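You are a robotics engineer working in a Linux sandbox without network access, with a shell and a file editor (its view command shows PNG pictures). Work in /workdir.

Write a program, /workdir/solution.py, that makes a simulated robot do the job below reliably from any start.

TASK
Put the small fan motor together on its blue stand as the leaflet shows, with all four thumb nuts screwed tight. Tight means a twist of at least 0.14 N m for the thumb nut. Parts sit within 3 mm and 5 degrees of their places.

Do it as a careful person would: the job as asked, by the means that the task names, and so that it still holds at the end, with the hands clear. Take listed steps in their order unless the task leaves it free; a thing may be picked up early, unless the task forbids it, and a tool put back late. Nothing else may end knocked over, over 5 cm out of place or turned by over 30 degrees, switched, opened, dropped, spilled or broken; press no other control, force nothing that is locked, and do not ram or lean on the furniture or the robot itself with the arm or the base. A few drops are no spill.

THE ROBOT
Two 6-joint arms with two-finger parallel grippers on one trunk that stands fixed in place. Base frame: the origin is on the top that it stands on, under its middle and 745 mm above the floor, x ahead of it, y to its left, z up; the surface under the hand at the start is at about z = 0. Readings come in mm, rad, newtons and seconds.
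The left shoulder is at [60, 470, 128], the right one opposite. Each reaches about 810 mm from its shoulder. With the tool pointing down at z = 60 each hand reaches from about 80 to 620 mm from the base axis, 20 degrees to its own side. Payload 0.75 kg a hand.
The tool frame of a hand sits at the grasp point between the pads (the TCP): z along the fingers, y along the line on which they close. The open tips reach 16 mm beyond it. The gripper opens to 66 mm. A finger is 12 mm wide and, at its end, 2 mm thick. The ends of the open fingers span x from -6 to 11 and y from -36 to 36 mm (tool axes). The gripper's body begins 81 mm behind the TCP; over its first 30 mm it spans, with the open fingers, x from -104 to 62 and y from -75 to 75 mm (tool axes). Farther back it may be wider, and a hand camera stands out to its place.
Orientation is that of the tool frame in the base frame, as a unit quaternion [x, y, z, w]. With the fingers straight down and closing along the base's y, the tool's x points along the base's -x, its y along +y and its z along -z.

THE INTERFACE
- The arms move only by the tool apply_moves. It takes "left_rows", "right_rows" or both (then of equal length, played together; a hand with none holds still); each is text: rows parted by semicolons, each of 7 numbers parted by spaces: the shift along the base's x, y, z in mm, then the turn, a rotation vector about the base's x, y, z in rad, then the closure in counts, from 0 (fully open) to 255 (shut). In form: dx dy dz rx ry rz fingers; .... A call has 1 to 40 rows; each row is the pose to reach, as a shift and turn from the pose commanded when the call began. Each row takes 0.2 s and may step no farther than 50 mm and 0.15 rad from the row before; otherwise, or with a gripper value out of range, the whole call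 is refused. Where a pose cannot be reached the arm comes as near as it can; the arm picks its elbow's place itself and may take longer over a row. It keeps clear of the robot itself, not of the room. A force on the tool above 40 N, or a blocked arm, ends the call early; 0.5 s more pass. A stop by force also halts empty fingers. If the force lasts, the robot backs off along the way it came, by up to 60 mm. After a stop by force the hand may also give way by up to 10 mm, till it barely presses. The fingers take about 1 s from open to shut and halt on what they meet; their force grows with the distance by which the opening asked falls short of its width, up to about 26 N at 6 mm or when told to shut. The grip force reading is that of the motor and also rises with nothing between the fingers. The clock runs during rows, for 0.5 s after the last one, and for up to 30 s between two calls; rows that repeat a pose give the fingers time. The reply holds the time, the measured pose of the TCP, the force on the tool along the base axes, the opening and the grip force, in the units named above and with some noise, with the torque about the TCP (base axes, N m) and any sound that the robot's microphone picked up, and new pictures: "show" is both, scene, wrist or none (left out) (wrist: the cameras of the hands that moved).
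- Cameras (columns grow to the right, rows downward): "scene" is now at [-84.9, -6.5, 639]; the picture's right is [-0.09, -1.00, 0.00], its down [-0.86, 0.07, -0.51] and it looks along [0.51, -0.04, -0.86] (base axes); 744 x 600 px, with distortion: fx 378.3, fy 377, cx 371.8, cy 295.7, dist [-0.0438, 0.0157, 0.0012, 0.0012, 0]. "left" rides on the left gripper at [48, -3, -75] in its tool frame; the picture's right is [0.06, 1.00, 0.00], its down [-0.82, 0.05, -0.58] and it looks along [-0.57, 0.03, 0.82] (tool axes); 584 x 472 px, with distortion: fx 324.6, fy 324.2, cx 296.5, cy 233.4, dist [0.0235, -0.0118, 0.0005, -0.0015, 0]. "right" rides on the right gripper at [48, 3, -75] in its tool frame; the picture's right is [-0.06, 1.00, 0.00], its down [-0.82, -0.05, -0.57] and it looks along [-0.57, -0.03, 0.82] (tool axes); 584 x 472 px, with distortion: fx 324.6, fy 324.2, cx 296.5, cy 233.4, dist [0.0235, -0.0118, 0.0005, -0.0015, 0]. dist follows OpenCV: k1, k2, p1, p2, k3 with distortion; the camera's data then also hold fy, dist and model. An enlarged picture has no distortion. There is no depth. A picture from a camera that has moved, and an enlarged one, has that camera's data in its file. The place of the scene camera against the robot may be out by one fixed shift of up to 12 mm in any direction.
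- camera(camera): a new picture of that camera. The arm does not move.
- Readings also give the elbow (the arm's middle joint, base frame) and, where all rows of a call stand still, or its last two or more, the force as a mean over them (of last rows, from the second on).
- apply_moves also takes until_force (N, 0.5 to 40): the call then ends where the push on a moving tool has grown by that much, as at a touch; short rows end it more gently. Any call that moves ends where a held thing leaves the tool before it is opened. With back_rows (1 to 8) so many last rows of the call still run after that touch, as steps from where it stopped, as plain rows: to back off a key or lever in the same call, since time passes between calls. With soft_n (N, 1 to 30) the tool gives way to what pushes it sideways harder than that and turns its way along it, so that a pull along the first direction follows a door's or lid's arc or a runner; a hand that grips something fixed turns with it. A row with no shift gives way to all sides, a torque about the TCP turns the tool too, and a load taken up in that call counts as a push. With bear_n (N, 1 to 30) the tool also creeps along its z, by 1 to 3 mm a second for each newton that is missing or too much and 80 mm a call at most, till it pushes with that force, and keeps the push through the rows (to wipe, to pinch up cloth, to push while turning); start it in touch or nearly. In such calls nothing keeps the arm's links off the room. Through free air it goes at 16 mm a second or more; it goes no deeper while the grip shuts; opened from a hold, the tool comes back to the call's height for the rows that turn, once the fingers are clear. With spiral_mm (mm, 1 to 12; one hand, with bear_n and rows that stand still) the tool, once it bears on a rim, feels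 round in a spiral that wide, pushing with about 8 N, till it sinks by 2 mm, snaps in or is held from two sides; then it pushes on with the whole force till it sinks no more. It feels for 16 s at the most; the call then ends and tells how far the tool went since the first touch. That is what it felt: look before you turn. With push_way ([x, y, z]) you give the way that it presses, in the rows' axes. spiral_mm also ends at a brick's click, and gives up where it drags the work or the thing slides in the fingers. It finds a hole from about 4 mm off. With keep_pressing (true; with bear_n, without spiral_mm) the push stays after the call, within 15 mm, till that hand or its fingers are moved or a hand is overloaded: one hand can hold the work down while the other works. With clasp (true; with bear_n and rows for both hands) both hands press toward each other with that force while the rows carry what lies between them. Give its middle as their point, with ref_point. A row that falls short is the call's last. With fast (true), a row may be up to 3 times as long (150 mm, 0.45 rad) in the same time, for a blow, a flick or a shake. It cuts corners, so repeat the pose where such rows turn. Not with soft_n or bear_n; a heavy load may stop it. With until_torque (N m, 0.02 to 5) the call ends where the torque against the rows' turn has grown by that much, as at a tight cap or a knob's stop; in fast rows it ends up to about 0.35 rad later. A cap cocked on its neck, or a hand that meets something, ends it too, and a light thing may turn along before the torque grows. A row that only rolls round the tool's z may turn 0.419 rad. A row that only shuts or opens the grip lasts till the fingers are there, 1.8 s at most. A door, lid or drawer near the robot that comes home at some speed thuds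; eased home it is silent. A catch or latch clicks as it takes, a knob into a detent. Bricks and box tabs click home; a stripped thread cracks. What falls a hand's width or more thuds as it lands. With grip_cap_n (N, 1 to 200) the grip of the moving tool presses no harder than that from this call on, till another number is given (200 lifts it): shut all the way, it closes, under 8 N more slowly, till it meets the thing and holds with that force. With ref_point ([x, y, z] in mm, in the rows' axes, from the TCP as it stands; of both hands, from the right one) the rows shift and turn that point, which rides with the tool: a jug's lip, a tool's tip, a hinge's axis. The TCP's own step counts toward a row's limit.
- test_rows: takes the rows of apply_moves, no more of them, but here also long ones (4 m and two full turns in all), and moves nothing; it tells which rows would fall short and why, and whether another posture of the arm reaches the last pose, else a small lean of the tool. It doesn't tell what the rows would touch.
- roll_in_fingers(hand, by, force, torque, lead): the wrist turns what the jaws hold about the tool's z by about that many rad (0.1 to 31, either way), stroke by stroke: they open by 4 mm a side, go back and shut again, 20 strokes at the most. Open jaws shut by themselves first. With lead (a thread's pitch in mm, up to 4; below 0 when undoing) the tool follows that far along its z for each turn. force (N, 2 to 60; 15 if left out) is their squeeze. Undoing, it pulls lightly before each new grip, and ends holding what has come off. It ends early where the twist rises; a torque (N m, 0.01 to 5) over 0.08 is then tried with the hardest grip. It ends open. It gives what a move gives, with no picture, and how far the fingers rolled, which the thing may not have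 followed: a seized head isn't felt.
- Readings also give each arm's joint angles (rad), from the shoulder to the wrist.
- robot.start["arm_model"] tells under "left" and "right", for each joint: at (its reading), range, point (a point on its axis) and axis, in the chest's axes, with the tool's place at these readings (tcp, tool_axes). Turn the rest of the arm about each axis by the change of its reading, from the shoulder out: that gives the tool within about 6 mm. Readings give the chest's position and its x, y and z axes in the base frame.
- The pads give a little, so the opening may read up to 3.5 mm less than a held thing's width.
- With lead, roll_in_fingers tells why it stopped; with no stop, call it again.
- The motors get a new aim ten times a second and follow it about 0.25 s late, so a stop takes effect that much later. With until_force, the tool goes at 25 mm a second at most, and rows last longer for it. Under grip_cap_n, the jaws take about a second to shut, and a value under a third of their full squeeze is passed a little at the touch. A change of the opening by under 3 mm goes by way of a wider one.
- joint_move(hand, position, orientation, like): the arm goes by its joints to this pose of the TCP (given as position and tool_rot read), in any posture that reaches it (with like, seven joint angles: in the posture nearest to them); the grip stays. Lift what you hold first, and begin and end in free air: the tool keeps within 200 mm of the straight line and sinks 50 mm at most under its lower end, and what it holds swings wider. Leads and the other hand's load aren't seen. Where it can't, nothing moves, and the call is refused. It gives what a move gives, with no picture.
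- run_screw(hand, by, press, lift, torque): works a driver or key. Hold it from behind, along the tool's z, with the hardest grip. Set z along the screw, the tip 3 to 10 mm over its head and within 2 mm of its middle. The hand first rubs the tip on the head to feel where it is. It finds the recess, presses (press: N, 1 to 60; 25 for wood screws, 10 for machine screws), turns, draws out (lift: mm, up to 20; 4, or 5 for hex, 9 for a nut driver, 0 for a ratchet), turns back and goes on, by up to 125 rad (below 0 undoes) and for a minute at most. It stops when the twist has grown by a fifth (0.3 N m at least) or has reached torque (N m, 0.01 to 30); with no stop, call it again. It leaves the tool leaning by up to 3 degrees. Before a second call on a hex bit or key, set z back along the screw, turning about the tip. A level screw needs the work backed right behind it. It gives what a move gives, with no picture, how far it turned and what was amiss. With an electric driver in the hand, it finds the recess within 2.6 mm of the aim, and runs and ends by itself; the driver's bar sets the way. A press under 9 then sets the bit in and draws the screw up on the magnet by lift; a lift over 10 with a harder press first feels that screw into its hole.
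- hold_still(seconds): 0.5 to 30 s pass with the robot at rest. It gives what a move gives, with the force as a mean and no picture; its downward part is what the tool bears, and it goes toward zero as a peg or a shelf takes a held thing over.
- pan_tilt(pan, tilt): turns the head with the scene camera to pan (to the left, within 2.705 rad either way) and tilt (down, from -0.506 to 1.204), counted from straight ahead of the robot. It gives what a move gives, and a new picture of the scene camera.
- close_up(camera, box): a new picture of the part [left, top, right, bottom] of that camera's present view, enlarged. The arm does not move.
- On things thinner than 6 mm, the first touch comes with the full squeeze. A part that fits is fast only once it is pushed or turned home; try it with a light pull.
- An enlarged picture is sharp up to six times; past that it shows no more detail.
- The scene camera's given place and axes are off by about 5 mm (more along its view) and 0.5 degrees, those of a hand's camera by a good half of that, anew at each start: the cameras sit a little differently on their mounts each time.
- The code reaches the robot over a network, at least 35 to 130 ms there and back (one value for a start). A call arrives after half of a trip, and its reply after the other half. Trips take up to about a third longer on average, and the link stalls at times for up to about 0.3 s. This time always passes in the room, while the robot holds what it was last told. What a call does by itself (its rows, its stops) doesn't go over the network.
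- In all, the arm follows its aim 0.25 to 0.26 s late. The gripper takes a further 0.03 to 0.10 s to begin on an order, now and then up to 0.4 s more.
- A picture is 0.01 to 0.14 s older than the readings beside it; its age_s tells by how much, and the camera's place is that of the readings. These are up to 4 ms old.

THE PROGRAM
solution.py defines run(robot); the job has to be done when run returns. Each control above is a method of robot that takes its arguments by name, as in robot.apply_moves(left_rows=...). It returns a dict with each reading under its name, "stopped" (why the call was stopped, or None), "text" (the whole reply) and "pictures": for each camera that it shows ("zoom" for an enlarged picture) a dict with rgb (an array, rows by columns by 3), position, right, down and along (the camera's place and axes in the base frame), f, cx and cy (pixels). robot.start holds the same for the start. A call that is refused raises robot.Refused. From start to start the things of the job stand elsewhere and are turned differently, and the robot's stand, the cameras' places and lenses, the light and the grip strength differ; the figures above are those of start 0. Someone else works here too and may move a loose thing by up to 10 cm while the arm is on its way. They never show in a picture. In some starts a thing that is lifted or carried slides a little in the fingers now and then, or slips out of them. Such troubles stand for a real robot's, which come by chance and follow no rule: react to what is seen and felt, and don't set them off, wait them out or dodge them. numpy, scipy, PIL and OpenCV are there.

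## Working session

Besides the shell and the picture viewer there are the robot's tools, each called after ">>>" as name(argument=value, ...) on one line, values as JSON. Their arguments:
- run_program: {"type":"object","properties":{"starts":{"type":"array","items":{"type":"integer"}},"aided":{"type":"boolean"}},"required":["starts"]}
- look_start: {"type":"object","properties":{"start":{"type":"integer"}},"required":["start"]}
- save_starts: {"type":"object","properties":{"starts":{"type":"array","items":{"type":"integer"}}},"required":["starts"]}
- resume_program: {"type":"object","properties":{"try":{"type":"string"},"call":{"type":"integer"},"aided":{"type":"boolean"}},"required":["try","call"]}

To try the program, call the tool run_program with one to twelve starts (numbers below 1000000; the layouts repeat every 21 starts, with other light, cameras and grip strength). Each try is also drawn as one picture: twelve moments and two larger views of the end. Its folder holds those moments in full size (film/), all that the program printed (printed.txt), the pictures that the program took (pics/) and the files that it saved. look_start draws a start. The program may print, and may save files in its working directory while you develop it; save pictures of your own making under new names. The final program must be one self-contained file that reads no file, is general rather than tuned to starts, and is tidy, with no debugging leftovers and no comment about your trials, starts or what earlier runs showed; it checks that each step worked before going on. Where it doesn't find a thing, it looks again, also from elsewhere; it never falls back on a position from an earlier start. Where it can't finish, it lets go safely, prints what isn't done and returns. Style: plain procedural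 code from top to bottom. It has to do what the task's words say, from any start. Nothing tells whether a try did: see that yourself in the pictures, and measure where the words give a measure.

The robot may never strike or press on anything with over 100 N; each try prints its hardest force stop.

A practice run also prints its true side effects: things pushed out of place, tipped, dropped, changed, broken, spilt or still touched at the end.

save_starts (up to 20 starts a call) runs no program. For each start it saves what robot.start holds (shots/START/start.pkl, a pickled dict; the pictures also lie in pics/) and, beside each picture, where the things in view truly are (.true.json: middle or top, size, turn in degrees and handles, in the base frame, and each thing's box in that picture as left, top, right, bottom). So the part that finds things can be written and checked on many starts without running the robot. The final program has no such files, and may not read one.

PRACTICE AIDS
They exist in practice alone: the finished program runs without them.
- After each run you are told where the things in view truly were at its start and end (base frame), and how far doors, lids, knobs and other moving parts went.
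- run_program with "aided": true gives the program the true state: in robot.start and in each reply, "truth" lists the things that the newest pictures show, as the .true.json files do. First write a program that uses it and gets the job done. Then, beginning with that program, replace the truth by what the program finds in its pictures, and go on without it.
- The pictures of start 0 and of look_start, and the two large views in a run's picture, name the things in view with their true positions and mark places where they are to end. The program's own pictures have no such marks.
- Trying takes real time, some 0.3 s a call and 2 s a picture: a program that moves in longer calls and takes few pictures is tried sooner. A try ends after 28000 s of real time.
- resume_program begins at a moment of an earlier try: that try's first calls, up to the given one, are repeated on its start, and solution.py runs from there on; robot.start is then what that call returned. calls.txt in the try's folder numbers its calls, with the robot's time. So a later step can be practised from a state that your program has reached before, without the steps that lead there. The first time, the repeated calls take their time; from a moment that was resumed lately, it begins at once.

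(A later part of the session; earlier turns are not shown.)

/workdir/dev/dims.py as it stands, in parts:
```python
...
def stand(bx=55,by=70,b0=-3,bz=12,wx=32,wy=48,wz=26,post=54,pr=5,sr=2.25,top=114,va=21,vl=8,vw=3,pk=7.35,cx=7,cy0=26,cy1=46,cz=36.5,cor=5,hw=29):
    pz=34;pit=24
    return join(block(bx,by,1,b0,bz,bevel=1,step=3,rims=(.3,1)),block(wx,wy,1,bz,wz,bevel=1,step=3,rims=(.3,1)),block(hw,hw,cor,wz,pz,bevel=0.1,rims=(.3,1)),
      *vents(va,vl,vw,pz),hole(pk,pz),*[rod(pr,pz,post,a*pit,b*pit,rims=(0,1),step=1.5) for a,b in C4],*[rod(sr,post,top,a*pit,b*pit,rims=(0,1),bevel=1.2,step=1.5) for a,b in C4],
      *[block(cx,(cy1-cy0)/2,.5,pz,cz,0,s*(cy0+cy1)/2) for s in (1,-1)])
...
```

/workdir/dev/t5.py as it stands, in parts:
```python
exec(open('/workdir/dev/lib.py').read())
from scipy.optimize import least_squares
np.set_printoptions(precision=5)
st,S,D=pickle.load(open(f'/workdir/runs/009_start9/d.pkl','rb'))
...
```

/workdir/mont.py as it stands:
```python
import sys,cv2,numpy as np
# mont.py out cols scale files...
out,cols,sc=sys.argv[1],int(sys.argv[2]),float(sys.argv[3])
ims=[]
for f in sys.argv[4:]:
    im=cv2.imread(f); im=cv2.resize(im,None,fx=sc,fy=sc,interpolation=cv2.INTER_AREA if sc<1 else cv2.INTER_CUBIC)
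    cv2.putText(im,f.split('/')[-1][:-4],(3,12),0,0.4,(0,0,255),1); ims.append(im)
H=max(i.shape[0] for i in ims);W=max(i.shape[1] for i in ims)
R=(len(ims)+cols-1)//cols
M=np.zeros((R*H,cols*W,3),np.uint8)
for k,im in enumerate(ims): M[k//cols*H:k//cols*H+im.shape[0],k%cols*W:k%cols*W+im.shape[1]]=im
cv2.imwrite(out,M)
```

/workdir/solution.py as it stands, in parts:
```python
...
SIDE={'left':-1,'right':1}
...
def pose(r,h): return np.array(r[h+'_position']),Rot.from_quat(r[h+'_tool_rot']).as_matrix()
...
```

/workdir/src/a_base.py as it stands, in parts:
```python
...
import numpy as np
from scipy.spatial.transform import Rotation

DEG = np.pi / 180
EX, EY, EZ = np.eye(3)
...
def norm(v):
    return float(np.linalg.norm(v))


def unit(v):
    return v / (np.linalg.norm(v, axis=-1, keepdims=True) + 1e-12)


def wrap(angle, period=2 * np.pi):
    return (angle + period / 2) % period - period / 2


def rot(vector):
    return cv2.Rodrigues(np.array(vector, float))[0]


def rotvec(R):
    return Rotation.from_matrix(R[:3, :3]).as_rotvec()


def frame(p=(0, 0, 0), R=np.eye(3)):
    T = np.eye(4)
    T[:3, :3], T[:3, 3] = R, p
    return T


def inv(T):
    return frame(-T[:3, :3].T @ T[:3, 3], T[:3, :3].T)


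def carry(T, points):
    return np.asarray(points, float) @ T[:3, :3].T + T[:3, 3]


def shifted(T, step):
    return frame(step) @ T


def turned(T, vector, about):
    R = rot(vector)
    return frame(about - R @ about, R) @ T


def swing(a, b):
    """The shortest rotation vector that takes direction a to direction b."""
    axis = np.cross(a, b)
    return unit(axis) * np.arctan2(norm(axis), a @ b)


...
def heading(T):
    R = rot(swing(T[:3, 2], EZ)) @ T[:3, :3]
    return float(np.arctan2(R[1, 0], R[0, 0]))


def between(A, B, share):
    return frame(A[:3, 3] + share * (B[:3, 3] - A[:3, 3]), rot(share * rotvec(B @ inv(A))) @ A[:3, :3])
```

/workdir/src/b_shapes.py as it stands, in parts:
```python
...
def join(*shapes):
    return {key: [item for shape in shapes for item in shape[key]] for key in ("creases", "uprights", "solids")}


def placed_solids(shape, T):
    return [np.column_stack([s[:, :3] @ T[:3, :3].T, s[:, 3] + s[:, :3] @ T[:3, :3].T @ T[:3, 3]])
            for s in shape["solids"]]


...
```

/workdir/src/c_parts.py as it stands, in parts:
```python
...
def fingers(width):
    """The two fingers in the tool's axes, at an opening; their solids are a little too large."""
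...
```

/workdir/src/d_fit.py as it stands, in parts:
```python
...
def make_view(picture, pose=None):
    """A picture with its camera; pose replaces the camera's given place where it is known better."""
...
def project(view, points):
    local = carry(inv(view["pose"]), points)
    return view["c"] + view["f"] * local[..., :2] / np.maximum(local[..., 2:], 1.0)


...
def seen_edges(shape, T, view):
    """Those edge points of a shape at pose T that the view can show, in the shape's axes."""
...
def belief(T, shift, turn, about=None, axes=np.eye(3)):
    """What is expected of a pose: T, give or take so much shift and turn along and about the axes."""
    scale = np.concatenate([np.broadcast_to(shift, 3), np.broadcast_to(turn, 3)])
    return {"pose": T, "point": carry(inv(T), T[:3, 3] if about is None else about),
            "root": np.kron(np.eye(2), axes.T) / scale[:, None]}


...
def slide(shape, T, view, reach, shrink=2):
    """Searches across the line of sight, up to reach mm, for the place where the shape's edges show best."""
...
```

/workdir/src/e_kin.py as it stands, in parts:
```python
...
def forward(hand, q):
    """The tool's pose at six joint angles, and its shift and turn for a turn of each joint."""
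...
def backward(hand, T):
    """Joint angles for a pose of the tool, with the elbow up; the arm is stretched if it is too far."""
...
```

```bash
cd /workdir && python3 - <<'E'
import re
s=open('src/a_base.py').read()
s=s.replace("from scipy.spatial.transform import Rotation","from scipy.optimize import least_squares\nfrom scipy.spatial.transform import Rotation")
open('src/a_base.py','w').write(s)
E
cat > src/f_arm.py <<'E'
# ---------------------------------------------------------------- moving an arm
# "cell" holds the robot, its latest readings and all that is known of the arms and the things.
# An arm's errors are six joint offsets, a shift of its base, and a shift and turn of its camera.

FRICTION = np.array([2.5, 11, 8, 3, 2.5, 3]) * 1e-3
ERROR_SIZES = np.array([0.02] * 3 + [0.04] * 3 + [8.0] * 3 + [0.4] * 3 + [0.003] * 3)
FULL_OPENING = 66.0


def ask(cell, control, **arguments):
    reply = getattr(cell["robot"], control)(**arguments)
    cell["reading"].update(reply)
    return reply


def read_pose(cell, hand):
    reading = cell["reading"]
    return frame(reading[hand + "_position"], Rotation.from_quat(reading[hand + "_tool_rot"]).as_matrix())


def read_angles(cell, hand):
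    return backward(hand, read_pose(cell, hand))


def opening(cell, hand):
    return cell["reading"][hand + "_gripper_width"]


def corrected(hand, q, errors):
    return shifted(forward(hand, q + errors[:6])[0], errors[6:9])


def tool_pose(cell, hand):
    """Where the tool truly is."""
    return corrected(hand, read_angles(cell, hand), cell[hand]["errors"])


def angles_for(cell, hand, T):
    """What the joints read when the tool truly is at the pose."""
    errors = cell[hand]["errors"]
    return backward(hand, shifted(T, -errors[6:9])) - errors[:6]


def sag(hand, q):
    """How far beyond its place each joint is to be aimed so that it bears the arm's weight."""
    T, J = forward(hand, q)
    lever = J[2] + np.cross(J[3:].T, -90 * T[:3, 2])[:, 2]
    lever[1:3] -= 126 * np.sin(q[1] + q[2]) + np.array([382 * np.sin(q[1] + CROOK), 0])
    return lever * np.array([0, 2.1, 2.0, 9, 6, 0]) * 1e-5


def jump(cell, hand, T):
    """Goes by the joints to a pose in free air, after which the arm's aim is known exactly."""
    q = angles_for(cell, hand, T)
    q = q + sag(hand, q)
    aim = forward(hand, q)[0]
    ask(cell, "joint_move", hand=hand, position=aim[:3, 3].tolist(), like=np.insert(q, 2, 0).tolist(),
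        orientation=Rotation.from_matrix(aim[:3, :3]).as_quat().tolist())
    cell[hand]["aim"] = q


def play(cell, hand, aims, widths=None, **options):
    """Takes the arm through a list of joint aims, a row for each, and the fingers through openings."""
    arm = cell[hand]
    widths = np.broadcast_to(arm["width"] if widths is None else widths, len(aims))
    for first in range(0, len(aims), 40):
        start, rows = forward(hand, arm["aim"])[0], []
        for q, width in zip(aims[first:first + 40], widths[first:]):
            T = forward(hand, q)[0]
            counts = round(255 * (1 - np.clip(width / FULL_OPENING, 0, 1)))
            rows.append("%.3f %.3f %.3f %.6f %.6f %.6f %d" % (*(T - start)[:3, 3], *rotvec(T @ inv(start)), counts))
        reply = ask(cell, "apply_moves", **{hand + "_rows": "; ".join(rows)}, **options)
        arm["aim"], arm["width"] = np.array(q), float(width)
        if reply["stopped"]:
            arm["aim"], arm["aim unsure"] = read_angles(cell, hand), True
            raise RuntimeError("the %s arm was stopped: %s" % (hand, reply["stopped"]))


def set_fingers(cell, hand, width, rows=2, **options):
    play(cell, hand, [cell[hand]["aim"]] * rows, width, **options)


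def line(A, B, step):
    count = int(max(norm((B - A)[:3, 3]) / step, norm(rotvec(B @ inv(A))) / min(0.12, step / 200))) + 1
    return [between(A, B, (k + 1) / count) for k in range(count)]


def aims_along(cell, hand, path):
    """Aims that take the soft joints along a path of angles, against weight and friction."""
    arm = cell[hand]
    before = read_angles(cell, hand)
    lead = np.clip(arm["aim"] - before - sag(hand, before) - arm["bias"], -FRICTION, FRICTION)
    aims = []
    for q in path:
        lead = np.clip(lead + 5 * (q - before), -FRICTION, FRICTION)
        aims.append(q + sag(hand, q) + arm["bias"] + lead)
        before = q
    return aims


def glide(cell, hand, poses, step=20.0, widths=None):
    """Moves the tool in straight lines through true poses, by so many mm a row."""
    poses = [tool_pose(cell, hand)] + list(poses)
    path = [angles_for(cell, hand, T) for A, B in zip(poses, poses[1:]) for T in line(A, B, step)]
    play(cell, hand, aims_along(cell, hand, path), widths)


def shaken(aim, size, count):
    """Aims that swing about one aim by less and less, which frees the joints from their friction."""
    return [aim + size * (-1) ** k * (1 - k / count) for k in range(count + 1)]


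def relax(cell, hand, T):
    """Brings all joints to rest at a pose in free air, and notes how far they hang from their aims."""
    arm = cell[hand]
    q = angles_for(cell, hand, T)
    play(cell, hand, shaken(q + sag(hand, q) + arm["bias"], np.array([14, 28, -28, 24, 24, 24]) * 1e-3, 10))
    arm["bias"] = arm["bias"] + 0.6 * (q - read_angles(cell, hand))


E
cat > src/g_look.py <<'E'
# ---------------------------------------------------------------- looking through a hand's camera

COARSE = (14, 10, 8, 5, 3, 2, 1.5)


def new_arm(cell, hand):
    """What is known of an arm at first. The camera's true seat follows from where it sees the fingers."""
    view = make_view(cell["robot"].start["pictures"][hand])
    view["pose"] = seat = inv(read_pose(cell, hand)) @ view["given"]
    shape = {**fingers(opening(cell, hand)), "solids": []}
    T, agreement = max((fit(shape, slide(shape, frame(seat[:3, 2] * depth), view, 8)[0], [view],
                            belief(frame(), 4, 0.006), COARSE) for depth in (-5, 0, 5)), key=lambda found: found[1])
    return {"seat": inv(T) @ seat if agreement > 0.6 else seat, "lens": {key: view[key] for key in ("f", "c", "rgb")},
            "errors": np.zeros(15), "sightings": [], "bias": np.zeros(6), "width": FULL_OPENING,
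            "aim": read_angles(cell, hand), "aim unsure": True, "holds": None}


def camera_seat(arm, errors):
    return arm["seat"] @ frame(errors[9:12], rot(errors[12:]))


def enlarged(cell, camera, lens, point, radius):
    """An enlarged view of what lies within a radius of a point."""
    height, width = lens["rgb"].shape[:2]
    half = np.clip(lens["f"] * radius / norm(point - lens["pose"][:3, 3]), height / 12, height / 2 - 1)
    half = half * np.array([width / height, 1])
    middle = np.clip(project(lens, point), half, [width, height] - half)
    reply = ask(cell, "close_up", camera=camera, box=np.r_[middle - half, middle + half].tolist())
    return make_view(reply["pictures"]["zoom"], lens["pose"])


def look(cell, hand, point, radius):
    arm, T = cell[hand], tool_pose(cell, hand)
    view = enlarged(cell, hand, {**arm["lens"], "pose": T @ camera_seat(arm, arm["errors"])}, point, radius)
    view["screens"] = placed_solids(fingers(opening(cell, hand)), T)
    view["tool"], view["angles"] = T, read_angles(cell, hand)
    return view


def learn_errors(cell, hand):
    """Finds the arm's errors that best explain where its camera has seen the stand."""
    arm, middle = cell[hand], 70 * EZ

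    def misses(scaled):
        errors, out = scaled * ERROR_SIZES, []
        for q, seen in arm["sightings"][:6] + arm["sightings"][6:][-12:]:
            off = inv(cell["stand"]) @ corrected(hand, q, errors) @ camera_seat(arm, errors) @ seen
            miss = np.r_[(carry(off, middle) - middle) / 0.3, rotvec(off) / 0.002]
            out.append(miss / (1 + miss @ miss / 25) ** 0.25)
        return np.concatenate(out + [scaled])

    arm["errors"] = least_squares(misses, arm["errors"] / ERROR_SIZES, method="lm", ftol=1e-4).x * ERROR_SIZES


def sight_stand(cell, hand, doubt):
    """Looks at the stand, which is expected within so many mm, and improves the arm's model with it."""
    S = cell["stand"]
    view = look(cell, hand, carry(S, 50 * EZ), 90)
    rolls = (-0.05, 0, 0.05) if doubt > 10 else (0,)
    guesses = [slide(STAND, turned(S, view["pose"][:3, 2] * roll, S[:3, 3]), view, doubt, 4)[0] for roll in rolls]
    T, agreement = max((fit(STAND, guess, [view], belief(S, 20, 0.2), COARSE) for guess in guesses),
                       key=lambda found: found[1])
    print("stand", hand, round(agreement, 2), carry(T, 70 * EZ) - carry(S, 70 * EZ), rotvec(T @ inv(S)) / DEG)  # DEV
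    if agreement > 0.5:
        cell[hand]["sightings"].append((view["angles"], inv(view["pose"]) @ T))
        learn_errors(cell, hand)
    return agreement > 0.5


def pointing(bearing, tilt):
    """The tool's axes with the fingers closing level and leaning out towards a bearing."""
    return rot(bearing * EZ) @ rot((np.pi - tilt) * EY)


def bearing_of(hand, point):
    return float(np.arctan2(*(point - SHOULDER[hand])[1::-1]))


E
cat > build.py <<'E'
import sys,glob,re
# python3 build.py [extra dev file] ; "final" strips DEV lines
s=''.join(open(f).read() for f in sorted(glob.glob('/workdir/src/[a-y]_*.py')))
for a in sys.argv[1:]:
    if a=='final': s=''.join(l for l in s.splitlines(True) if '# DEV' not in l)
    elif '=' in a: s+='\n'+a+'\n'
    else: s+='\n'+open(a).read()
open('/workdir/solution.py','w').write(s.rstrip()+'\n')
compile(s,'solution.py','exec')
E
cat > dev/x0.py <<'E'
import pickle,os,time
np.set_printoptions(precision=2,suppress=True,linewidth=200)
NP=[0]
def draw(view,items,name):
    k=1.5;im=cv2.resize(view['rgb'][:,:,::-1],None,fx=k,fy=k,interpolation=cv2.INTER_CUBIC)
    for shape,T in items:
        P,t,w=seen_edges(shape,T,view)
        for (u,v) in project(view,carry(T,P)): cv2.circle(im,(int(round((u+.5)*k-.5)),int(round((v+.5)*k-.5))),1,(0,255,0),-1)
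    NP[0]+=1;cv2.imwrite('d%03d_%s.jpg'%(NP[0],name),im)
def xtravel(cell,hand,T,z=230):
    A=tool_pose(cell,hand);A1=shifted(A,EZ*max(0,z-A[2,3]));B1=shifted(T,EZ*max(0,z-T[2,3]))
    def ang(X):
        q=angles_for(cell,hand,X)
        while q[2]<.4: X=shifted(X,-5*unit((X[:3,3]-SHOULDER[hand])*[1,1,0]));q=angles_for(cell,hand,X)
        return q
    qa,qb=ang(A1),ang(B1);n=int(max(np.abs(qa-qb).sum()/.12,np.abs(qa-qb)[:3].sum()/.06))+1
    path=[ang(X) for X in line(A,A1,25)]+[qa+(qb-qa)*(k+1)/n for k in range(n)]+[ang(X) for X in line(B1,T,25)]
    play(cell,hand,aims_along(cell,hand,path))
def xstart(robot,hands=('left','right')):
    cell={'robot':robot,'reading':dict(robot.start)}
    cell['truth']=robot.start['truth']
    S=[t for t in robot.start['truth'] if 'stand' in t['name']][0]['centre'];cell['stand']=frame([S[0],S[1],9])
    for h in SIDE: cell[h]=new_arm(cell,h)
    for h in SIDE: jump(cell,h,frame([250,-430*SIDE[h],300],pointing(0,0)))
    for h in hands:
        c=carry(cell['stand'],50*EZ);b=bearing_of(h,c)
        for db,tilt,dist in ((0,20,260),(-.7,30,210),(.7,30,210),(0,10,190)):
            R=pointing(b+db,tilt*DEG);eye=c-dist*(R@rot(-22*DEG*EY)@EZ)
            xtravel(cell,h,frame(eye-R@cell[h]['seat'][:3,3],R),200);sight_stand(cell,h,30)
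        print(cell[h]['errors']*np.r_[[1000]*6,[1]*6,[1000]*3])
        if h!=hands[-1]: xtravel(cell,h,frame([250,-430*SIDE[h],300],pointing(0,0)))
    return cell
def xsave(cell,name):
    pickle.dump({k:v for k,v in cell.items() if k not in('robot','reading')},open(name+'.pkl','wb'));print('saved',name,'time',cell['reading']['time'])
def xload(robot,path):
    cell=pickle.load(open(path,'rb'));cell.update(robot=robot,reading=dict(robot.start));return cell
def xfind(cell,key,k=0):
    t=[t for t in cell['truth'] if key in t['name']][k]
    return frame([*t['centre'][:2],t['foot_top_z'][0]],rot(t['yaw']*DEG*EZ))
def xgrasp(P,bearing,tilt,h,c):
    R=pointing(bearing,tilt);return frame(P[:3,3]+h*EZ-R@np.array(c),R)
def xtruth(cell,key):
    return [(t['centre'],t['tilt'],t['yaw']) for t in cell['reading'].get('truth',[]) if key in t['name']]
def xsee(cell,hand,kind,P,h,r,name,doubt=0,shift=3,turn=.2):
    v=look(cell,hand,carry(P,h*EZ),r);sh=SHAPES[kind]
    G=slide(sh,P,v,doubt,2)[0] if doubt else P
    T,a=fit(sh,G,[v],belief(P,shift,turn,carry(P,h*EZ)),COARSE);draw(v,[(sh,T)],name)
    print('  see',name,'%.2f'%a,'moved',carry(T,h*EZ)-carry(P,h*EZ),'axis',T[:2,2]/DEG,'in hand',carry(inv(v['tool'])@T,h*EZ),(inv(v['tool'])@T)[:2,2]/DEG)
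    return T
def xscene(cell,p,r):
    lens=make_view(cell['scene']) if 'scene' in cell else None
    v=enlarged(cell,'scene',lens,p,r);draw(v,[],'scene')
def xinfo(cell,h,s=''):
    r=cell['reading'];print('  ',s,'w',r[h+'_gripper_width'],'gf',r[h+'_finger_force'],'F',r[h+'_wrist_force'],'M',r[h+'_torque'],'t',r['time'],[l for l in r['text'].split('\n') if 'sound' in l.lower() or 'heard' in l.lower()])
E
cat > dev/x1.py <<'E'
def run(robot):
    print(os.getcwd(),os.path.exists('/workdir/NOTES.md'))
    cell=xstart(robot,('right','left'));cell['scene']=ask(cell,'pan_tilt',pan=0,tilt=.8)['pictures']['scene'];xsave(cell,'s0')
    h='left'
    P=xfind(cell,'bush',0);b=-45*DEG
    for tilt,c in ((35,(3.45,0,13)),(0,(3.45,0,13)),(0,(3.45,0,8))):
        G=xgrasp(P,b,tilt*DEG,10 if c[2]>10 else 10.5,c)
        cell[h]['width']=30
        H=shifted(G,-25*G[:3,2]);xtravel(cell,h,H,200 if tilt else 0);relax(cell,h,H)
        P=xsee(cell,h,'bush',P,7,18,'table',5)
        G=xgrasp(P,b,tilt*DEG,10 if c[2]>10 else 10.5,c)
        glide(cell,h,[G],5);print('at grasp',(tool_pose(cell,h)-G)[:3,3])
        set_fingers(cell,h,0,3);xinfo(cell,h,'shut')
        P1=xsee(cell,h,'bush',P,7,14,'shut');K=inv(tool_pose(cell,h))@P1
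        glide(cell,h,[shifted(G,20*EZ)],5);xinfo(cell,h,'up')
        K=inv(tool_pose(cell,h))@xsee(cell,h,'bush',tool_pose(cell,h)@K,7,14,'up');xscene(cell,G[:3,3],40)
        for d in (-3,-10,-20):
            glide(cell,h,[shifted(G,d*EZ)],5);xinfo(cell,h,'press %d'%d);print('    ',(tool_pose(cell,h)-G)[:3,3],(cell[h]['aim']-read_angles(cell,h)-sag(h,cell[h]['aim']))*1000)
            K=inv(tool_pose(cell,h))@xsee(cell,h,'bush',tool_pose(cell,h)@K,7,14,'press')
        glide(cell,h,[shifted(G,1*EZ)],5);set_fingers(cell,h,30,3);glide(cell,h,[H],10)
    print(cell['reading']['text'])
E
python3 build.py dev/x0.py dev/x1.py
```

```text
(no output)
```

>>> run_program(starts=[0], aided=true)

```text
start 0: the program ran to its end; ended at 134 s after 75 calls; force stops 0; side effects: none; picture: runs/010_start0/film.png
truly, at the start (base frame, mm): bronze bush middle [421.0, 113.0, 16.0], turned 125.0 degrees; felt oil ring middle [482.0, 20.0, 14.0], turned -1.0 degrees; bronze bush middle [459.0, 61.0, 16.0], turned 116.0 degrees; felt oil ring middle [261.0, 268.0, 14.0], turned -3.0 degrees; copper wound stator middle [278.0, 175.0, 26.0], turned 3.0 degrees; rotor middle [178.0, -207.0, 59.0], turned 99.0 degrees; shaft spacer middle [452.0, 359.0, 5.0], turned 79.0 degrees; end bell middle [101.0, 72.0, 9.0], turned 11.0 degrees; round vented cover middle [479.0, -285.0, 19.0], turned -72.0 degrees; thumb nut middle [275.0, 90.0, 20.0], turned 87.0 degrees; thumb nut middle [489.0, -110.0, 20.0], turned 100.0 degrees; thumb nut middle [292.0, -235.0, 20.0], turned -117.0 degrees; thumb nut middle [446.0, -29.0, 20.0], turned 162.0 degrees; motor stand middle [353.0, 20.0, 68.0], turned -90.0 degrees; motor parts board middle [363.0, 20.0, 13.0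], turned -90.0 degrees; motor leaflet middle [621.0, 17.0, 133.0], turned -93.0 degrees
truly, at the end (base frame, mm): bronze bush middle [417.0, 119.0, 16.0], turned 119.0 degrees; felt oil ring middle [482.0, 20.0, 14.0], turned -1.0 degrees; bronze bush middle [459.0, 61.0, 16.0], turned 116.0 degrees; felt oil ring middle [261.0, 268.0, 14.0], turned -3.0 degrees; copper wound stator middle [278.0, 175.0, 26.0], turned 3.0 degrees; rotor middle [178.0, -207.0, 59.0], turned 99.0 degrees; shaft spacer middle [452.0, 359.0, 5.0], turned 79.0 degrees; end bell middle [101.0, 72.0, 9.0], turned 11.0 degrees; round vented cover middle [479.0, -285.0, 19.0], turned -72.0 degrees; thumb nut middle [275.0, 90.0, 20.0], turned 87.0 degrees; thumb nut middle [489.0, -110.0, 20.0], turned 100.0 degrees; thumb nut middle [292.0, -235.0, 20.0], turned -117.0 degrees; thumb nut middle [446.0, -29.0, 20.0], turned 162.0 degrees; motor stand middle [353.0, 20.0, 68.0], turned -90.0 degrees; motor parts board middle [363.0, 20.0, 13.0], turned -90.0 degrees; motor leaflet middle [621.0, 17.0, 133.0], turned -93.0 degrees
1, 15.2] M [0.14, 0.18, -0.01] t 111.6 []
     [ 0.41 -1.74  0.13] [ -3.49  24.25  12.47  -4.02 -13.36   4.29]
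  see press 0.88 moved [-0.44  0.38  1.28] axis [-0.37  0.34] in hand [ 5.68 -0.05 15.25] [-0.21 -0.17]
   press -20 w 13.5 gf 25.6 F [-3.9, 3.2, 16.8] M [0.22, 0.19, 0.01] t 113.3 []
     [ 1.65 -3.13 -4.38] [-4.23 35.71 11.26 -2.58 -9.05  1.93]
  see press 0.40 moved [-0.5   0.65  2.35] axis [-1.01 -0.24] in hand [ 6.44  0.06 12.87] [-1.01 -0.95]
  see table 0.72 moved [-1.26  2.95  0.49] axis [-1.22  0.26] in hand [ 7.99  2.1  37.14] [ 0.84 -0.75]
at grasp [1.65 1.11 2.66]
   shut w 13.0 gf 26.1 F [-0.4, -1.4, 5.4] M [0.1, 0.08, -0.02] t 124.5 []
  see shut 0.88 moved [0.76 1.51 0.54] axis [-0.44  0.72] in hand [ 4.17 -0.07 12.71] [0.67 0.18]
   up w 13.0 gf 25.4 F [0.5, -0.3, -2.8] M [-0.1, -0.05, 0.01] t 126.0 []
  see up 0.87 moved [ 0.01  0.02 -0.01] axis [-0.55  0.56] in hand [ 4.18 -0.06 12.72] [0.79 0.09]
   press -3 w 13.0 gf 25.9 F [1.1, -0.9, 11.8] M [0.19, 0.11, 0.0] t 127.9 []
     [ 0.45 -0.3   1.47] [ 1.45 14.54 12.32  4.53 -9.26  1.65]
  see press 0.88 moved [ 0.   -0.01  0.01] axis [-0.56  0.65] in hand [ 4.17 -0.07 12.71] [0.59 0.09]
   press -10 w 13.5 gf 25.7 F [-1.1, 2.8, 15.7] M [0.17, 0.2, -0.04] t 129.2 []
     [ 1.21 -0.75 -0.35] [  2.23  24.75  12.45   3.62 -10.71   3.14]
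  see press 0.84 moved [-0.52  0.55  1.79] axis [-0.61  0.49] in hand [ 4.9  -0.04 10.91] [ 0.  -0.1]
   press -20 w 13.3 gf 25.6 F [-4.3, 4.9, 23.2] M [0.31, 0.25, -0.01] t 130.7 []
     [ 2.27 -1.3  -2.56] [  2.97  39.31  14.02   0.98 -16.1    4.41]
  see press 0.88 moved [-0.76  0.72  2.25] axis [-0.68  0.57] in hand [ 5.89 -0.07  8.64] [-0.5 -0.1]
time: 134.2
left_position: [422.3, 113.3, 51.0]
left_tool_rot: [0.362, 0.932, -0.016, -0.005]
left_wrist_force: [-0.4, 0.1, -2.8]
left_torque: [-0.06, -0.12, -0.03]
left_gripper_width: 30.0
left_finger_force: 0.1
left_joint angles: [0.764, 0.613, 0.0, 1.258, 0.035, 1.269, 0.012]
left_elbow: [222.0, 316.9, 339.4]
right_position: [246.4, -430.5, 300.4]
right_tool_rot: [0.025, 1.0, -0.003, 0.001]
right_wrist_force: [-0.1, 0.0, 0.3]
right_torque: [0.03, -0.01, 0.02]
right_gripper_width: 66.1
right_finger_force: 0.2
right_joint angles: [0.216, -0.522, 0.0, 1.813, -0.005, 1.85, 0.264]
right_elbow: [-36.3, -490.4, 416.4]
left joints allow a turn about the tool's z of: [2.967, -2.967]
chest position: [0.2, 0.1, 127.9]
chest axes: [[1.0, 0.0, 0.0], [0.0, 1.0, 0.0], [0.0, 0.0, 1.0]]
head pan, tilt: [-0.002, 0.801]
```

```bash
cd /workdir; head -42 runs/010_start0/printed.txt; python3 mont.py view/a.png 7 0.3 runs/010_start0/d*.jpg
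```

```text
/workdir/runs/010_start0 True
stand right 0.82 [ 2.57 -0.85 -0.79] [-0.13  0.33 -2.39]
stand right 0.84 [-0.81 -0.1  -0.93] [0.23 0.32 0.06]
stand right 0.8 [-0.56  0.18  0.36] [-0.07  0.05  0.15]
stand right 0.77 [-0.28  0.12  0.68] [-0.04  0.07 -0.11]
[ -1.25   0.44  -0.03   7.83  -1.79 -45.57   0.76  -2.18   0.17  -0.07   0.05   0.09  -3.33   1.38   0.93]
stand left 0.81 [-1.64 -1.07  0.39] [-1.33  1.72  2.13]
stand left 0.8 [1.35 0.38 1.26] [-0.22 -0.26  0.22]
stand left 0.8 [-1.37  0.26 -0.75] [-0.2  -0.   -0.08]
stand left 0.79 [-0.3  -0.33  0.02] [0.01 0.08 0.01]
[ 12.53  -1.04  -2.51 -35.89   8.13 -19.3    1.24  -1.12  -0.98   0.04  -0.08   0.    -0.98  -2.28  -1.61]
saved s0 time 73.5
  see table 0.34 moved [ 0.99 -0.27 -0.12] axis [-0.22  0.25] in hand [ 2.93 -0.71 39.34] [-32.46   0.18]
at grasp [ 0.9  -0.17  1.35]
   shut w 13.2 gf 26.3 F [-2.5, 1.9, 0.9] M [0.08, 0.02, -0.03] t 85.5 []
  see shut 0.56 moved [ 0.01 -0.95  0.16] axis [0.14 0.92] in hand [ 7.84 -0.05 16.13] [-32.81   0.54]
   up w 13.2 gf 26.5 F [-0.1, -1.2, -3.1] M [-0.04, -0.08, 0.0] t 87.0 []
  see up 0.44 moved [ 0.03 -0.05 -0.03] axis [0.3  0.51] in hand [ 7.81 -0.06 16.18] [-32.75   0.7 ]
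   press -3 w 13.2 gf 26.1 F [-2.4, 2.5, 7.6] M [0.18, 0.09, 0.0] t 88.8 []
     [ 0.77 -0.56  1.8 ] [-1.08 18.04  5.88  3.19  2.84 -2.03]
  see press 0.60 moved [-0.04  0.07  0.04] axis [-0.06  0.48] in hand [ 7.86 -0.04 16.1 ] [-33.1    0.27]
   press -10 w 13.2 gf 26.4 F [-5.2, 5.0, 13.6] M [0.14, 0.12, 0.02] t 90.2 []
     [ 2.19 -1.68  1.8 ] [ 3.72 30.82  8.13  3.41  0.9  -4.74]
  see press 0.53 moved [-0.16  0.14  0.31] axis [ 0.99 -0.46] in hand [ 7.84 -0.05 15.73] [-34.84   0.32]
   press -20 w 13.2 gf 25.8 F [-6.1, 6.6, 18.9] M [0.14, 0.13, 0.03] t 91.9 []
     [ 4.34 -3.98 -2.11] [  3.04  39.11  12.58  14.13   3.93 -14.96]
  see press 0.50 moved [ 1.18 -1.64  0.66] axis [ 7.04 -4.81] in hand [ 5.85 -0.37 16.41] [-41.02   1.58]
  see table 0.74 moved [-2.58  1.9   0.31] axis [-1.49  0.44] in hand [ 4.92  1.92 39.75] [ 1.75 -1.18]
at grasp [ 1.13 -0.5   2.93]
   shut w 12.9 gf 26.8 F [1.3, -1.0, 5.1] M [0.05, 0.06, -0.01] t 106.9 []
  see shut 0.87 moved [0.1  0.85 1.12] axis [-0.55  0.36] in hand [ 4.98 -0.04 16.72] [ 0.55 -0.29]
   up w 12.9 gf 25.7 F [0.5, -0.3, -2.2] M [-0.07, -0.05, 0.01] t 108.4 []
  see up 0.86 moved [-0.03  0.04  0.06] axis [-0.75  0.19] in hand [ 5.03 -0.04 16.65] [ 0.65 -0.3 ]
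   press -3 w 12.9 gf 25.9 F [0.0, 0.4, 9.6] M [0.15, 0.12, 0.03] t 110.2 []
     [-0.17 -1.3   1.63] [ -0.57  13.85  11.69   0.82 -10.34  -1.48]
  see press 0.85 moved [-0.03  0.09  0.12] axis [-0.61 -0.03] in hand [ 5.12  0.   16.53] [ 0.16 -0.66]
   press -10 w 13.4 gf 26.0 F [-2.5, 3.1, 15.2] M [0.14, 0.18, -0.01] t 111.6 []
     [ 0.41 -1.74  0.13] [ -3.49  24.25  12.47  -4.02 -13.36   4.29]
  see press 0.88 moved [-0.44  0.38  1.28] axis [-0.37  0.34] in hand [ 5.68 -0.05 15.25] [-0.21 -0.17]
   press -20 w 13.5 gf 25.6 F [-3.9, 3.2, 16.8] M [0.22, 0.19, 0.01] t 113.3 []
     [ 1.65 -3.13 -4.38] [-4.23 35.71 11.26 -2.58 -9.05  1.93]
  see press 0.40 moved [-0.5   0.65  2.35] axis [-1.01 -0.24] in hand [ 6.44  0.06 12.87] [-1.01 -0.95]
```

View /workdir/view/a.png

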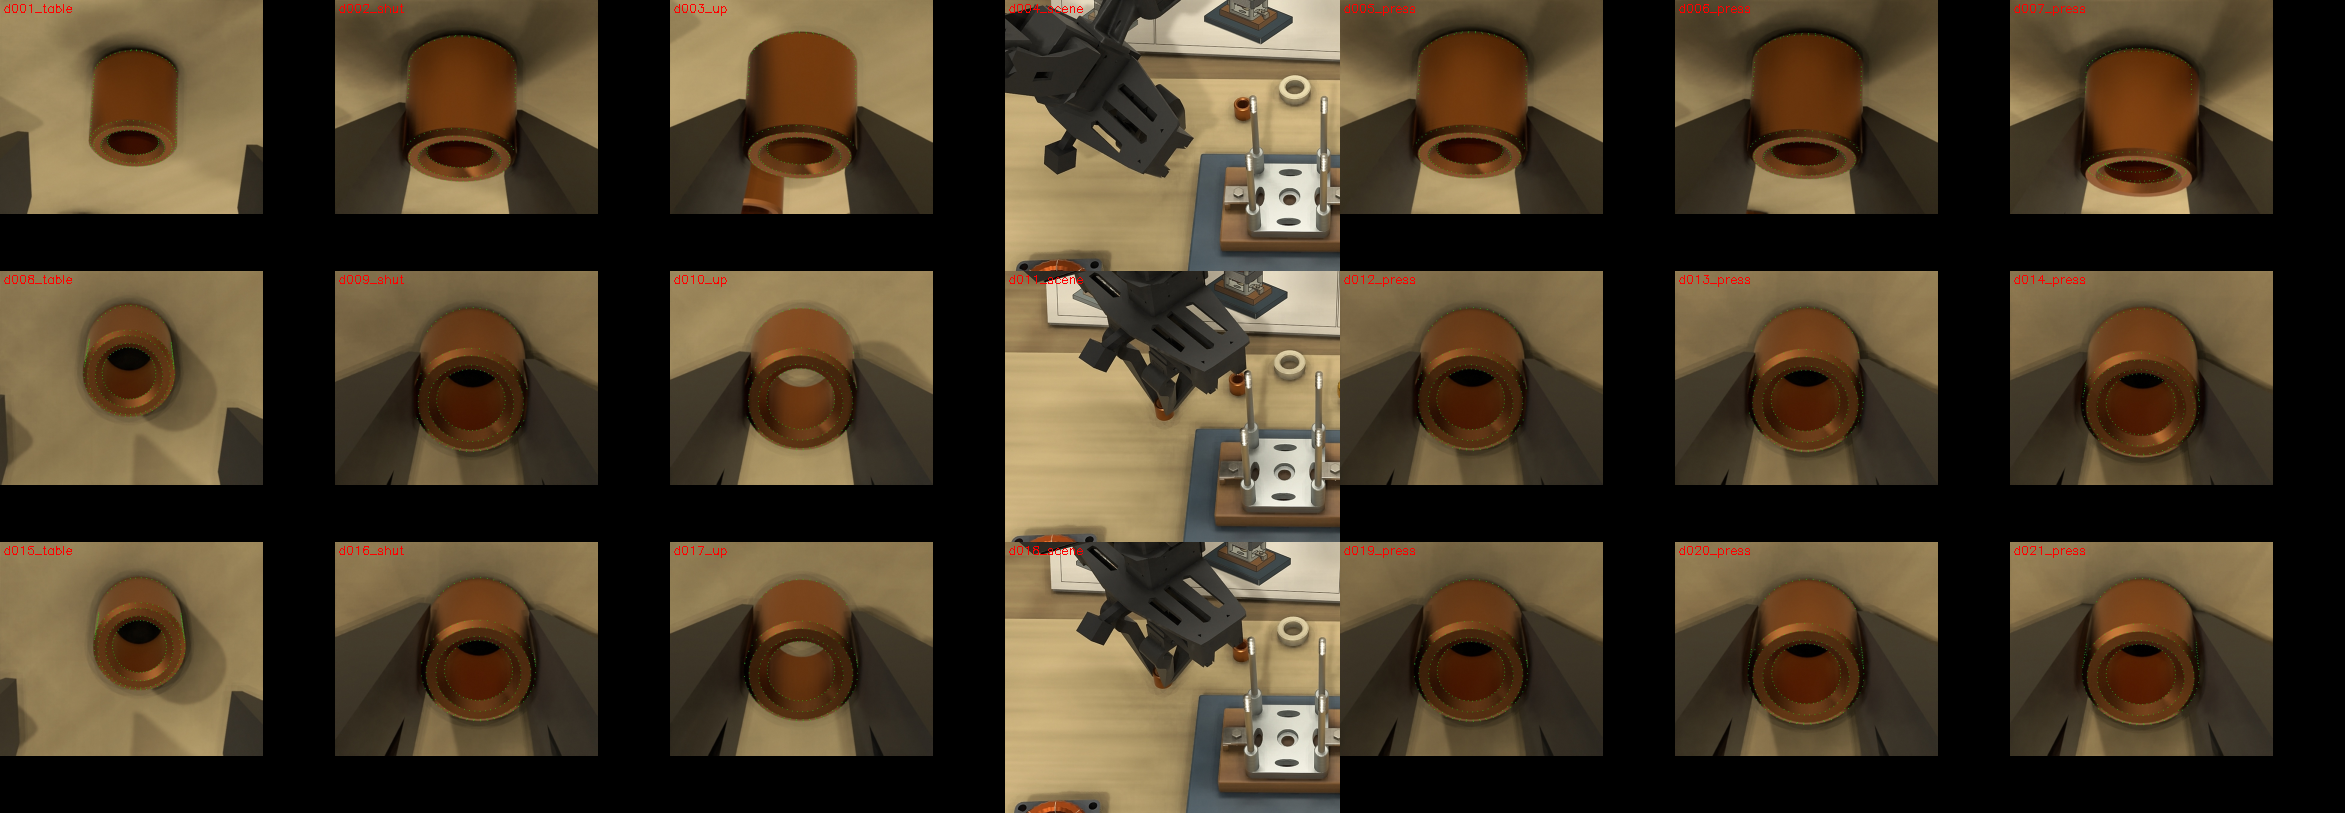

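```bash
cd /workdir
grep -n "pan_tilt" runs/010_start0/calls.txt | cut -c1-200; head -5 runs/010_start0/calls.txt | cut -c1-200
cat >> dev/x0.py <<'E'
def landing(cell,hand,held,goal,yaw):
    q=read_angles(cell,hand);e=cell[hand]['errors'];q1=q.copy()
    for _ in range(2):
        T=corrected(hand,q1,e)@held;F,J=forward(hand,q1+e[:6]);J[:3]+=np.cross(J[3:].T,F[:3,:3]@held[:3,3]).T
        q1[1]+=(goal[2,3]-T[2,3])/J[2,1]
    T=corrected(hand,q1,e)@held
    off=np.r_[(goal-T)[:3,3],swing(T[:3,2],goal[:3,2])[:2],wrap(heading(goal)-heading(T))]
    W=np.array([10,10,10,60,60,200*yaw+5]);js=[1,3,4,5];dq=np.zeros(6)
    dq[js]=np.linalg.lstsq(J[:,js]*W[:,None],off*W,rcond=None)[0]
    return q1,dq,off
def steady(cell,hand,held,goal,tol,yaw=0):
    arm=cell[hand]
    for k in range(10):
        q=read_angles(cell,hand);q1,dq,off=landing(cell,hand,held,goal,yaw)
        print('    steady',off[:2],off[3:]/DEG,dq[3:]*1000)
        wrong=np.abs(dq*[0,0,0,200,200,30 if yaw else 15])>.7*tol
        if not wrong.any() or k==9: return q1
        aim=np.where(wrong,q+dq+sag(hand,q)+arm['bias'],arm['aim'])
        play(cell,hand,shaken(aim,wrong*0.02,10))
        arm['bias']=arm['bias']+.5*wrong*(q+dq-read_angles(cell,hand))
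def stroke(cell,hand,held,goal,n=4):
    arm=cell[hand];q1,dq,off=landing(cell,hand,held,goal,0);a=arm['aim'].copy();b=a.copy()
    b[1]=(q1+sag(hand,q1)+arm['bias']+FRICTION)[1]
    play(cell,hand,[a+(b-a)*(k+1)/n for k in range(n)])
def where(cell,hand,held,s=''):
    T=inv(cell['stand'])@tool_pose(cell,hand)@held;arm=cell[hand]
    print('  ',s,T[:3,3],T[:2,2]/DEG,'%.1f'%(heading(T)/DEG),'lag',np.round((arm['aim']-read_angles(cell,hand)-sag(hand,arm['aim'])-arm['bias'])*1000),'F',cell['reading'][hand+'_wrist_force'],'w',opening(cell,hand))
    return T
def xpick(cell,h,kind,P,b,tilt,hh,c,width,mid,r,z=200,back=25):
    G=xgrasp(P,b,tilt*DEG,hh,c);cell[h]['width']=width
    H=shifted(G,-back*G[:3,2]);xtravel(cell,h,H,z)
    P=xsee(cell,h,kind,P,mid,r+5,'table',5,(3,3,.5),(.01,.01,.1) if kind!='cover' else .2)
    if kind in('stator','bell'): b=b+wrap(heading(P)-b,np.pi/2)
    G=xgrasp(P,b,tilt*DEG,hh,c);G=turned(G,swing(EZ,P[:3,2]),P[:3,3]);H=shifted(G,14*EZ);glide(cell,h,[H],8);relax(cell,h,H)
    steady(cell,h,frame(c),G@frame(c),1.0,1);stroke(cell,h,frame(c),G@frame(c));print('at grasp',(tool_pose(cell,h)-G)[:3,3])
    set_fingers(cell,h,0,2);xinfo(cell,h,'shut');K=inv(tool_pose(cell,h))@P;K=shifted(K,-EY*carry(K,hh*EZ)[1])
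    glide(cell,h,[shifted(G,30*EZ)],8)
    return inv(tool_pose(cell,h))@xsee(cell,h,kind,tool_pose(cell,h)@K,mid,r,'up',0,1,.03)
E
cat > dev/x1.py <<'E'
def run(robot):
    cell=xload(robot,'/workdir/runs/010_start0/s0.pkl');h='left';S=cell['stand']
    for kind,k,hh,c,w,mid,r,z0,z1 in (('bush',0,10,(3.45,0,12),30,7,14,38,34),('ring',1,7,(4.5,0,13),42,5,20,48,38)):
        K=xpick(cell,h,kind,xfind(cell,kind,k),-45*DEG,35,hh,c,w,mid,r)
        def at(z):
            T=frame(S[:3,3]+z*EZ)@inv(K);return turned(T,EZ*wrap(45*DEG-np.arctan2(T[1,1],T[0,1])),S[:3,3])@K
        xtravel(cell,h,at(140)@inv(K),170);sight_stand(cell,h,3)
        for z in (100,80,60,z0+7):
            glide(cell,h,[at(z)@inv(K)],8);where(cell,h,K,z)
        relax(cell,h,at(z0+7)@inv(K));where(cell,h,K,'relaxed')
        v=look(cell,h,carry(S,45*EZ),45);v['screens']+=placed_solids(SHAPES[kind],v['tool']@K);T,a=fit(STAND,S,[v],belief(S,2,.005,carry(S,45*EZ)));draw(v,[(STAND,T)],'stand');print(a,carry(T,38*EZ)-carry(S,38*EZ))
        d=carry(T,38*EZ)-carry(S,38*EZ)
        K=inv(tool_pose(cell,h))@xsee(cell,h,kind,tool_pose(cell,h)@K,mid,r,'hover',0,1,.03)
        steady(cell,h,K,shifted(at(z0),d),.4);stroke(cell,h,K,shifted(at(z1),d));where(cell,h,K,'stroke')
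        stroke(cell,h,K,shifted(at(z1-5),d));where(cell,h,K,'stroke')
        xsee(cell,h,kind,tool_pose(cell,h)@K,mid,r,'in',0,1,.03)
        stroke(cell,h,K,shifted(at(z1+4),d));set_fingers(cell,h,opening(cell,h)+6)
        T=tool_pose(cell,h);glide(cell,h,[shifted(T,30*EZ)],8);P=xsee(cell,h,kind,at(z1),mid,r+5,'done');print(inv(S)@P[:,3],xtruth(cell,kind))
        glide(cell,h,[shifted(T,120*EZ)],15)
    xsave(cell,'s1')
E
python3 build.py dev/x0.py dev/x1.py
```

```text
21:21 73.5 s pan_tilt
1 1.7 s joint_move
2 4.1 s joint_move
3 11.2 s apply_moves
4 11.2 s close_up
5 16.9 s apply_moves
```

>>> resume_program(try="010_start0", call=21, aided=true)

```text
start 0: the program crashed; ended at 98 s after 10 calls; force stops 0; side effects: none; picture: runs/011_start0/film.png
truly, at the start (base frame, mm): bronze bush middle [421.0, 113.0, 16.0], turned 125.0 degrees; felt oil ring middle [482.0, 20.0, 14.0], turned -1.0 degrees; bronze bush middle [459.0, 61.0, 16.0], turned 116.0 degrees; felt oil ring middle [261.0, 268.0, 14.0], turned -3.0 degrees; copper wound stator middle [278.0, 175.0, 26.0], turned 3.0 degrees; rotor middle [178.0, -207.0, 59.0], turned 99.0 degrees; shaft spacer middle [452.0, 359.0, 5.0], turned 79.0 degrees; end bell middle [101.0, 72.0, 9.0], turned 11.0 degrees; round vented cover middle [479.0, -285.0, 19.0], turned -72.0 degrees; thumb nut middle [275.0, 90.0, 20.0], turned 87.0 degrees; thumb nut middle [489.0, -110.0, 20.0], turned 100.0 degrees; thumb nut middle [292.0, -235.0, 20.0], turned -117.0 degrees; thumb nut middle [446.0, -29.0, 20.0], turned 162.0 degrees; motor stand middle [353.0, 20.0, 68.0], turned -90.0 degrees; motor parts board middle [363.0, 20.0, 13.0], turned -90.0 degrees; motor leaflet middle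 [621.0, 17.0, 133.0], turned -93.0 degrees
truly, at the end (base frame, mm): bronze bush middle [421.0, 113.0, 16.0], turned 125.0 degrees; felt oil ring middle [482.0, 20.0, 14.0], turned -1.0 degrees; bronze bush middle [459.0, 61.0, 16.0], turned 116.0 degrees; felt oil ring middle [261.0, 268.0, 14.0], turned -3.0 degrees; copper wound stator middle [278.0, 175.0, 26.0], turned 3.0 degrees; rotor middle [178.0, -207.0, 59.0], turned 99.0 degrees; shaft spacer middle [452.0, 359.0, 5.0], turned 79.0 degrees; end bell middle [101.0, 72.0, 9.0], turned 11.0 degrees; round vented cover middle [479.0, -285.0, 19.0], turned -72.0 degrees; thumb nut middle [275.0, 90.0, 20.0], turned 87.0 degrees; thumb nut middle [489.0, -110.0, 20.0], turned 100.0 degrees; thumb nut middle [292.0, -235.0, 20.0], turned -117.0 degrees; thumb nut middle [446.0, -29.0, 20.0], turned 162.0 degrees; motor stand middle [353.0, 20.0, 68.0], turned -90.0 degrees; motor parts board middle [363.0, 20.0, 13.0], turned -90.0 degrees; motor leaflet middle [621.0, 17.0, 133.0], turned -93.0 degrees
  see table 0.54 moved [ 0.85 -0.39  0.18] axis [-0.13  0.13] in hand [ 3.76 -1.53 40.84] [-32.61  -0.02]
    steady [ 1.08 -0.98] [-1.14 -1.   -0.59] [ -0.15  -9.51 -11.76]
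    steady [0.31 0.27] [-0.64 -0.79  0.33] [-7.24 -0.25 12.33]
    steady [0.79 0.36] [-0.66 -0.96  1.33] [-14.75  -2.12  38.28]
    steady [0.14 0.37] [-0.65 -0.78  1.83] [-8.34  0.99 43.7 ]
    steady [-0.12 -0.93] [-0.98 -0.72  2.52] [ 9.3  -3.69 43.94]
    steady [ 1.34 -0.07] [-0.81 -1.07  6.96] [-22.05  -6.47 157.95]
Traceback (most recent call last):
  File "solution.py", line 753, in run
    K=xpick(cell,h,kind,xfind(cell,kind,k),-45*DEG,35,hh,c,w,mid,r)
  File "solution.py", line 745, in xpick
    steady(cell,h,frame(c),G@frame(c),1.0,1);stroke(cell,h,frame(c),G@frame(c));print('at grasp',(tool_pose(cell,h)-G)[:3,3])
    ~~~~~~^^^^^^^^^^^^^^^^^^^^^^^^^^^^^^^^^^
  File "solution.py", line 729, in steady
    play(cell,hand,shaken(aim,wrong*0.02,10))
    ~~~~^^^^^^^^^^^^^^^^^^^^^^^^^^^^^^^^^^^^^
  File "solution.py", line 529, in play
    reply = ask(cell, "apply_moves", **{hand + "_rows": "; ".join(rows)}, **options)
  File "solution.py", line 468, in ask
    reply = getattr(cell["robot"], control)(**arguments)
Refused: row 1 steps farther than a row can; nothing moved
```

```bash
cd /workdir && python3 - <<'E'
s=open('dev/x0.py').read()
s=s.replace("off=np.r_[(goal-T)[:3,3],swing(T[:3,2],goal[:3,2])[:2],wrap(heading(goal)-heading(T))]","off=np.r_[(goal-T)[:3,3],rotvec(goal@inv(T))]")
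s=s.replace("200*yaw+5","100*yaw+5")
open('dev/x0.py','w').write(s)
E
python3 build.py dev/x0.py dev/x1.py
```

```text
(no output)
```

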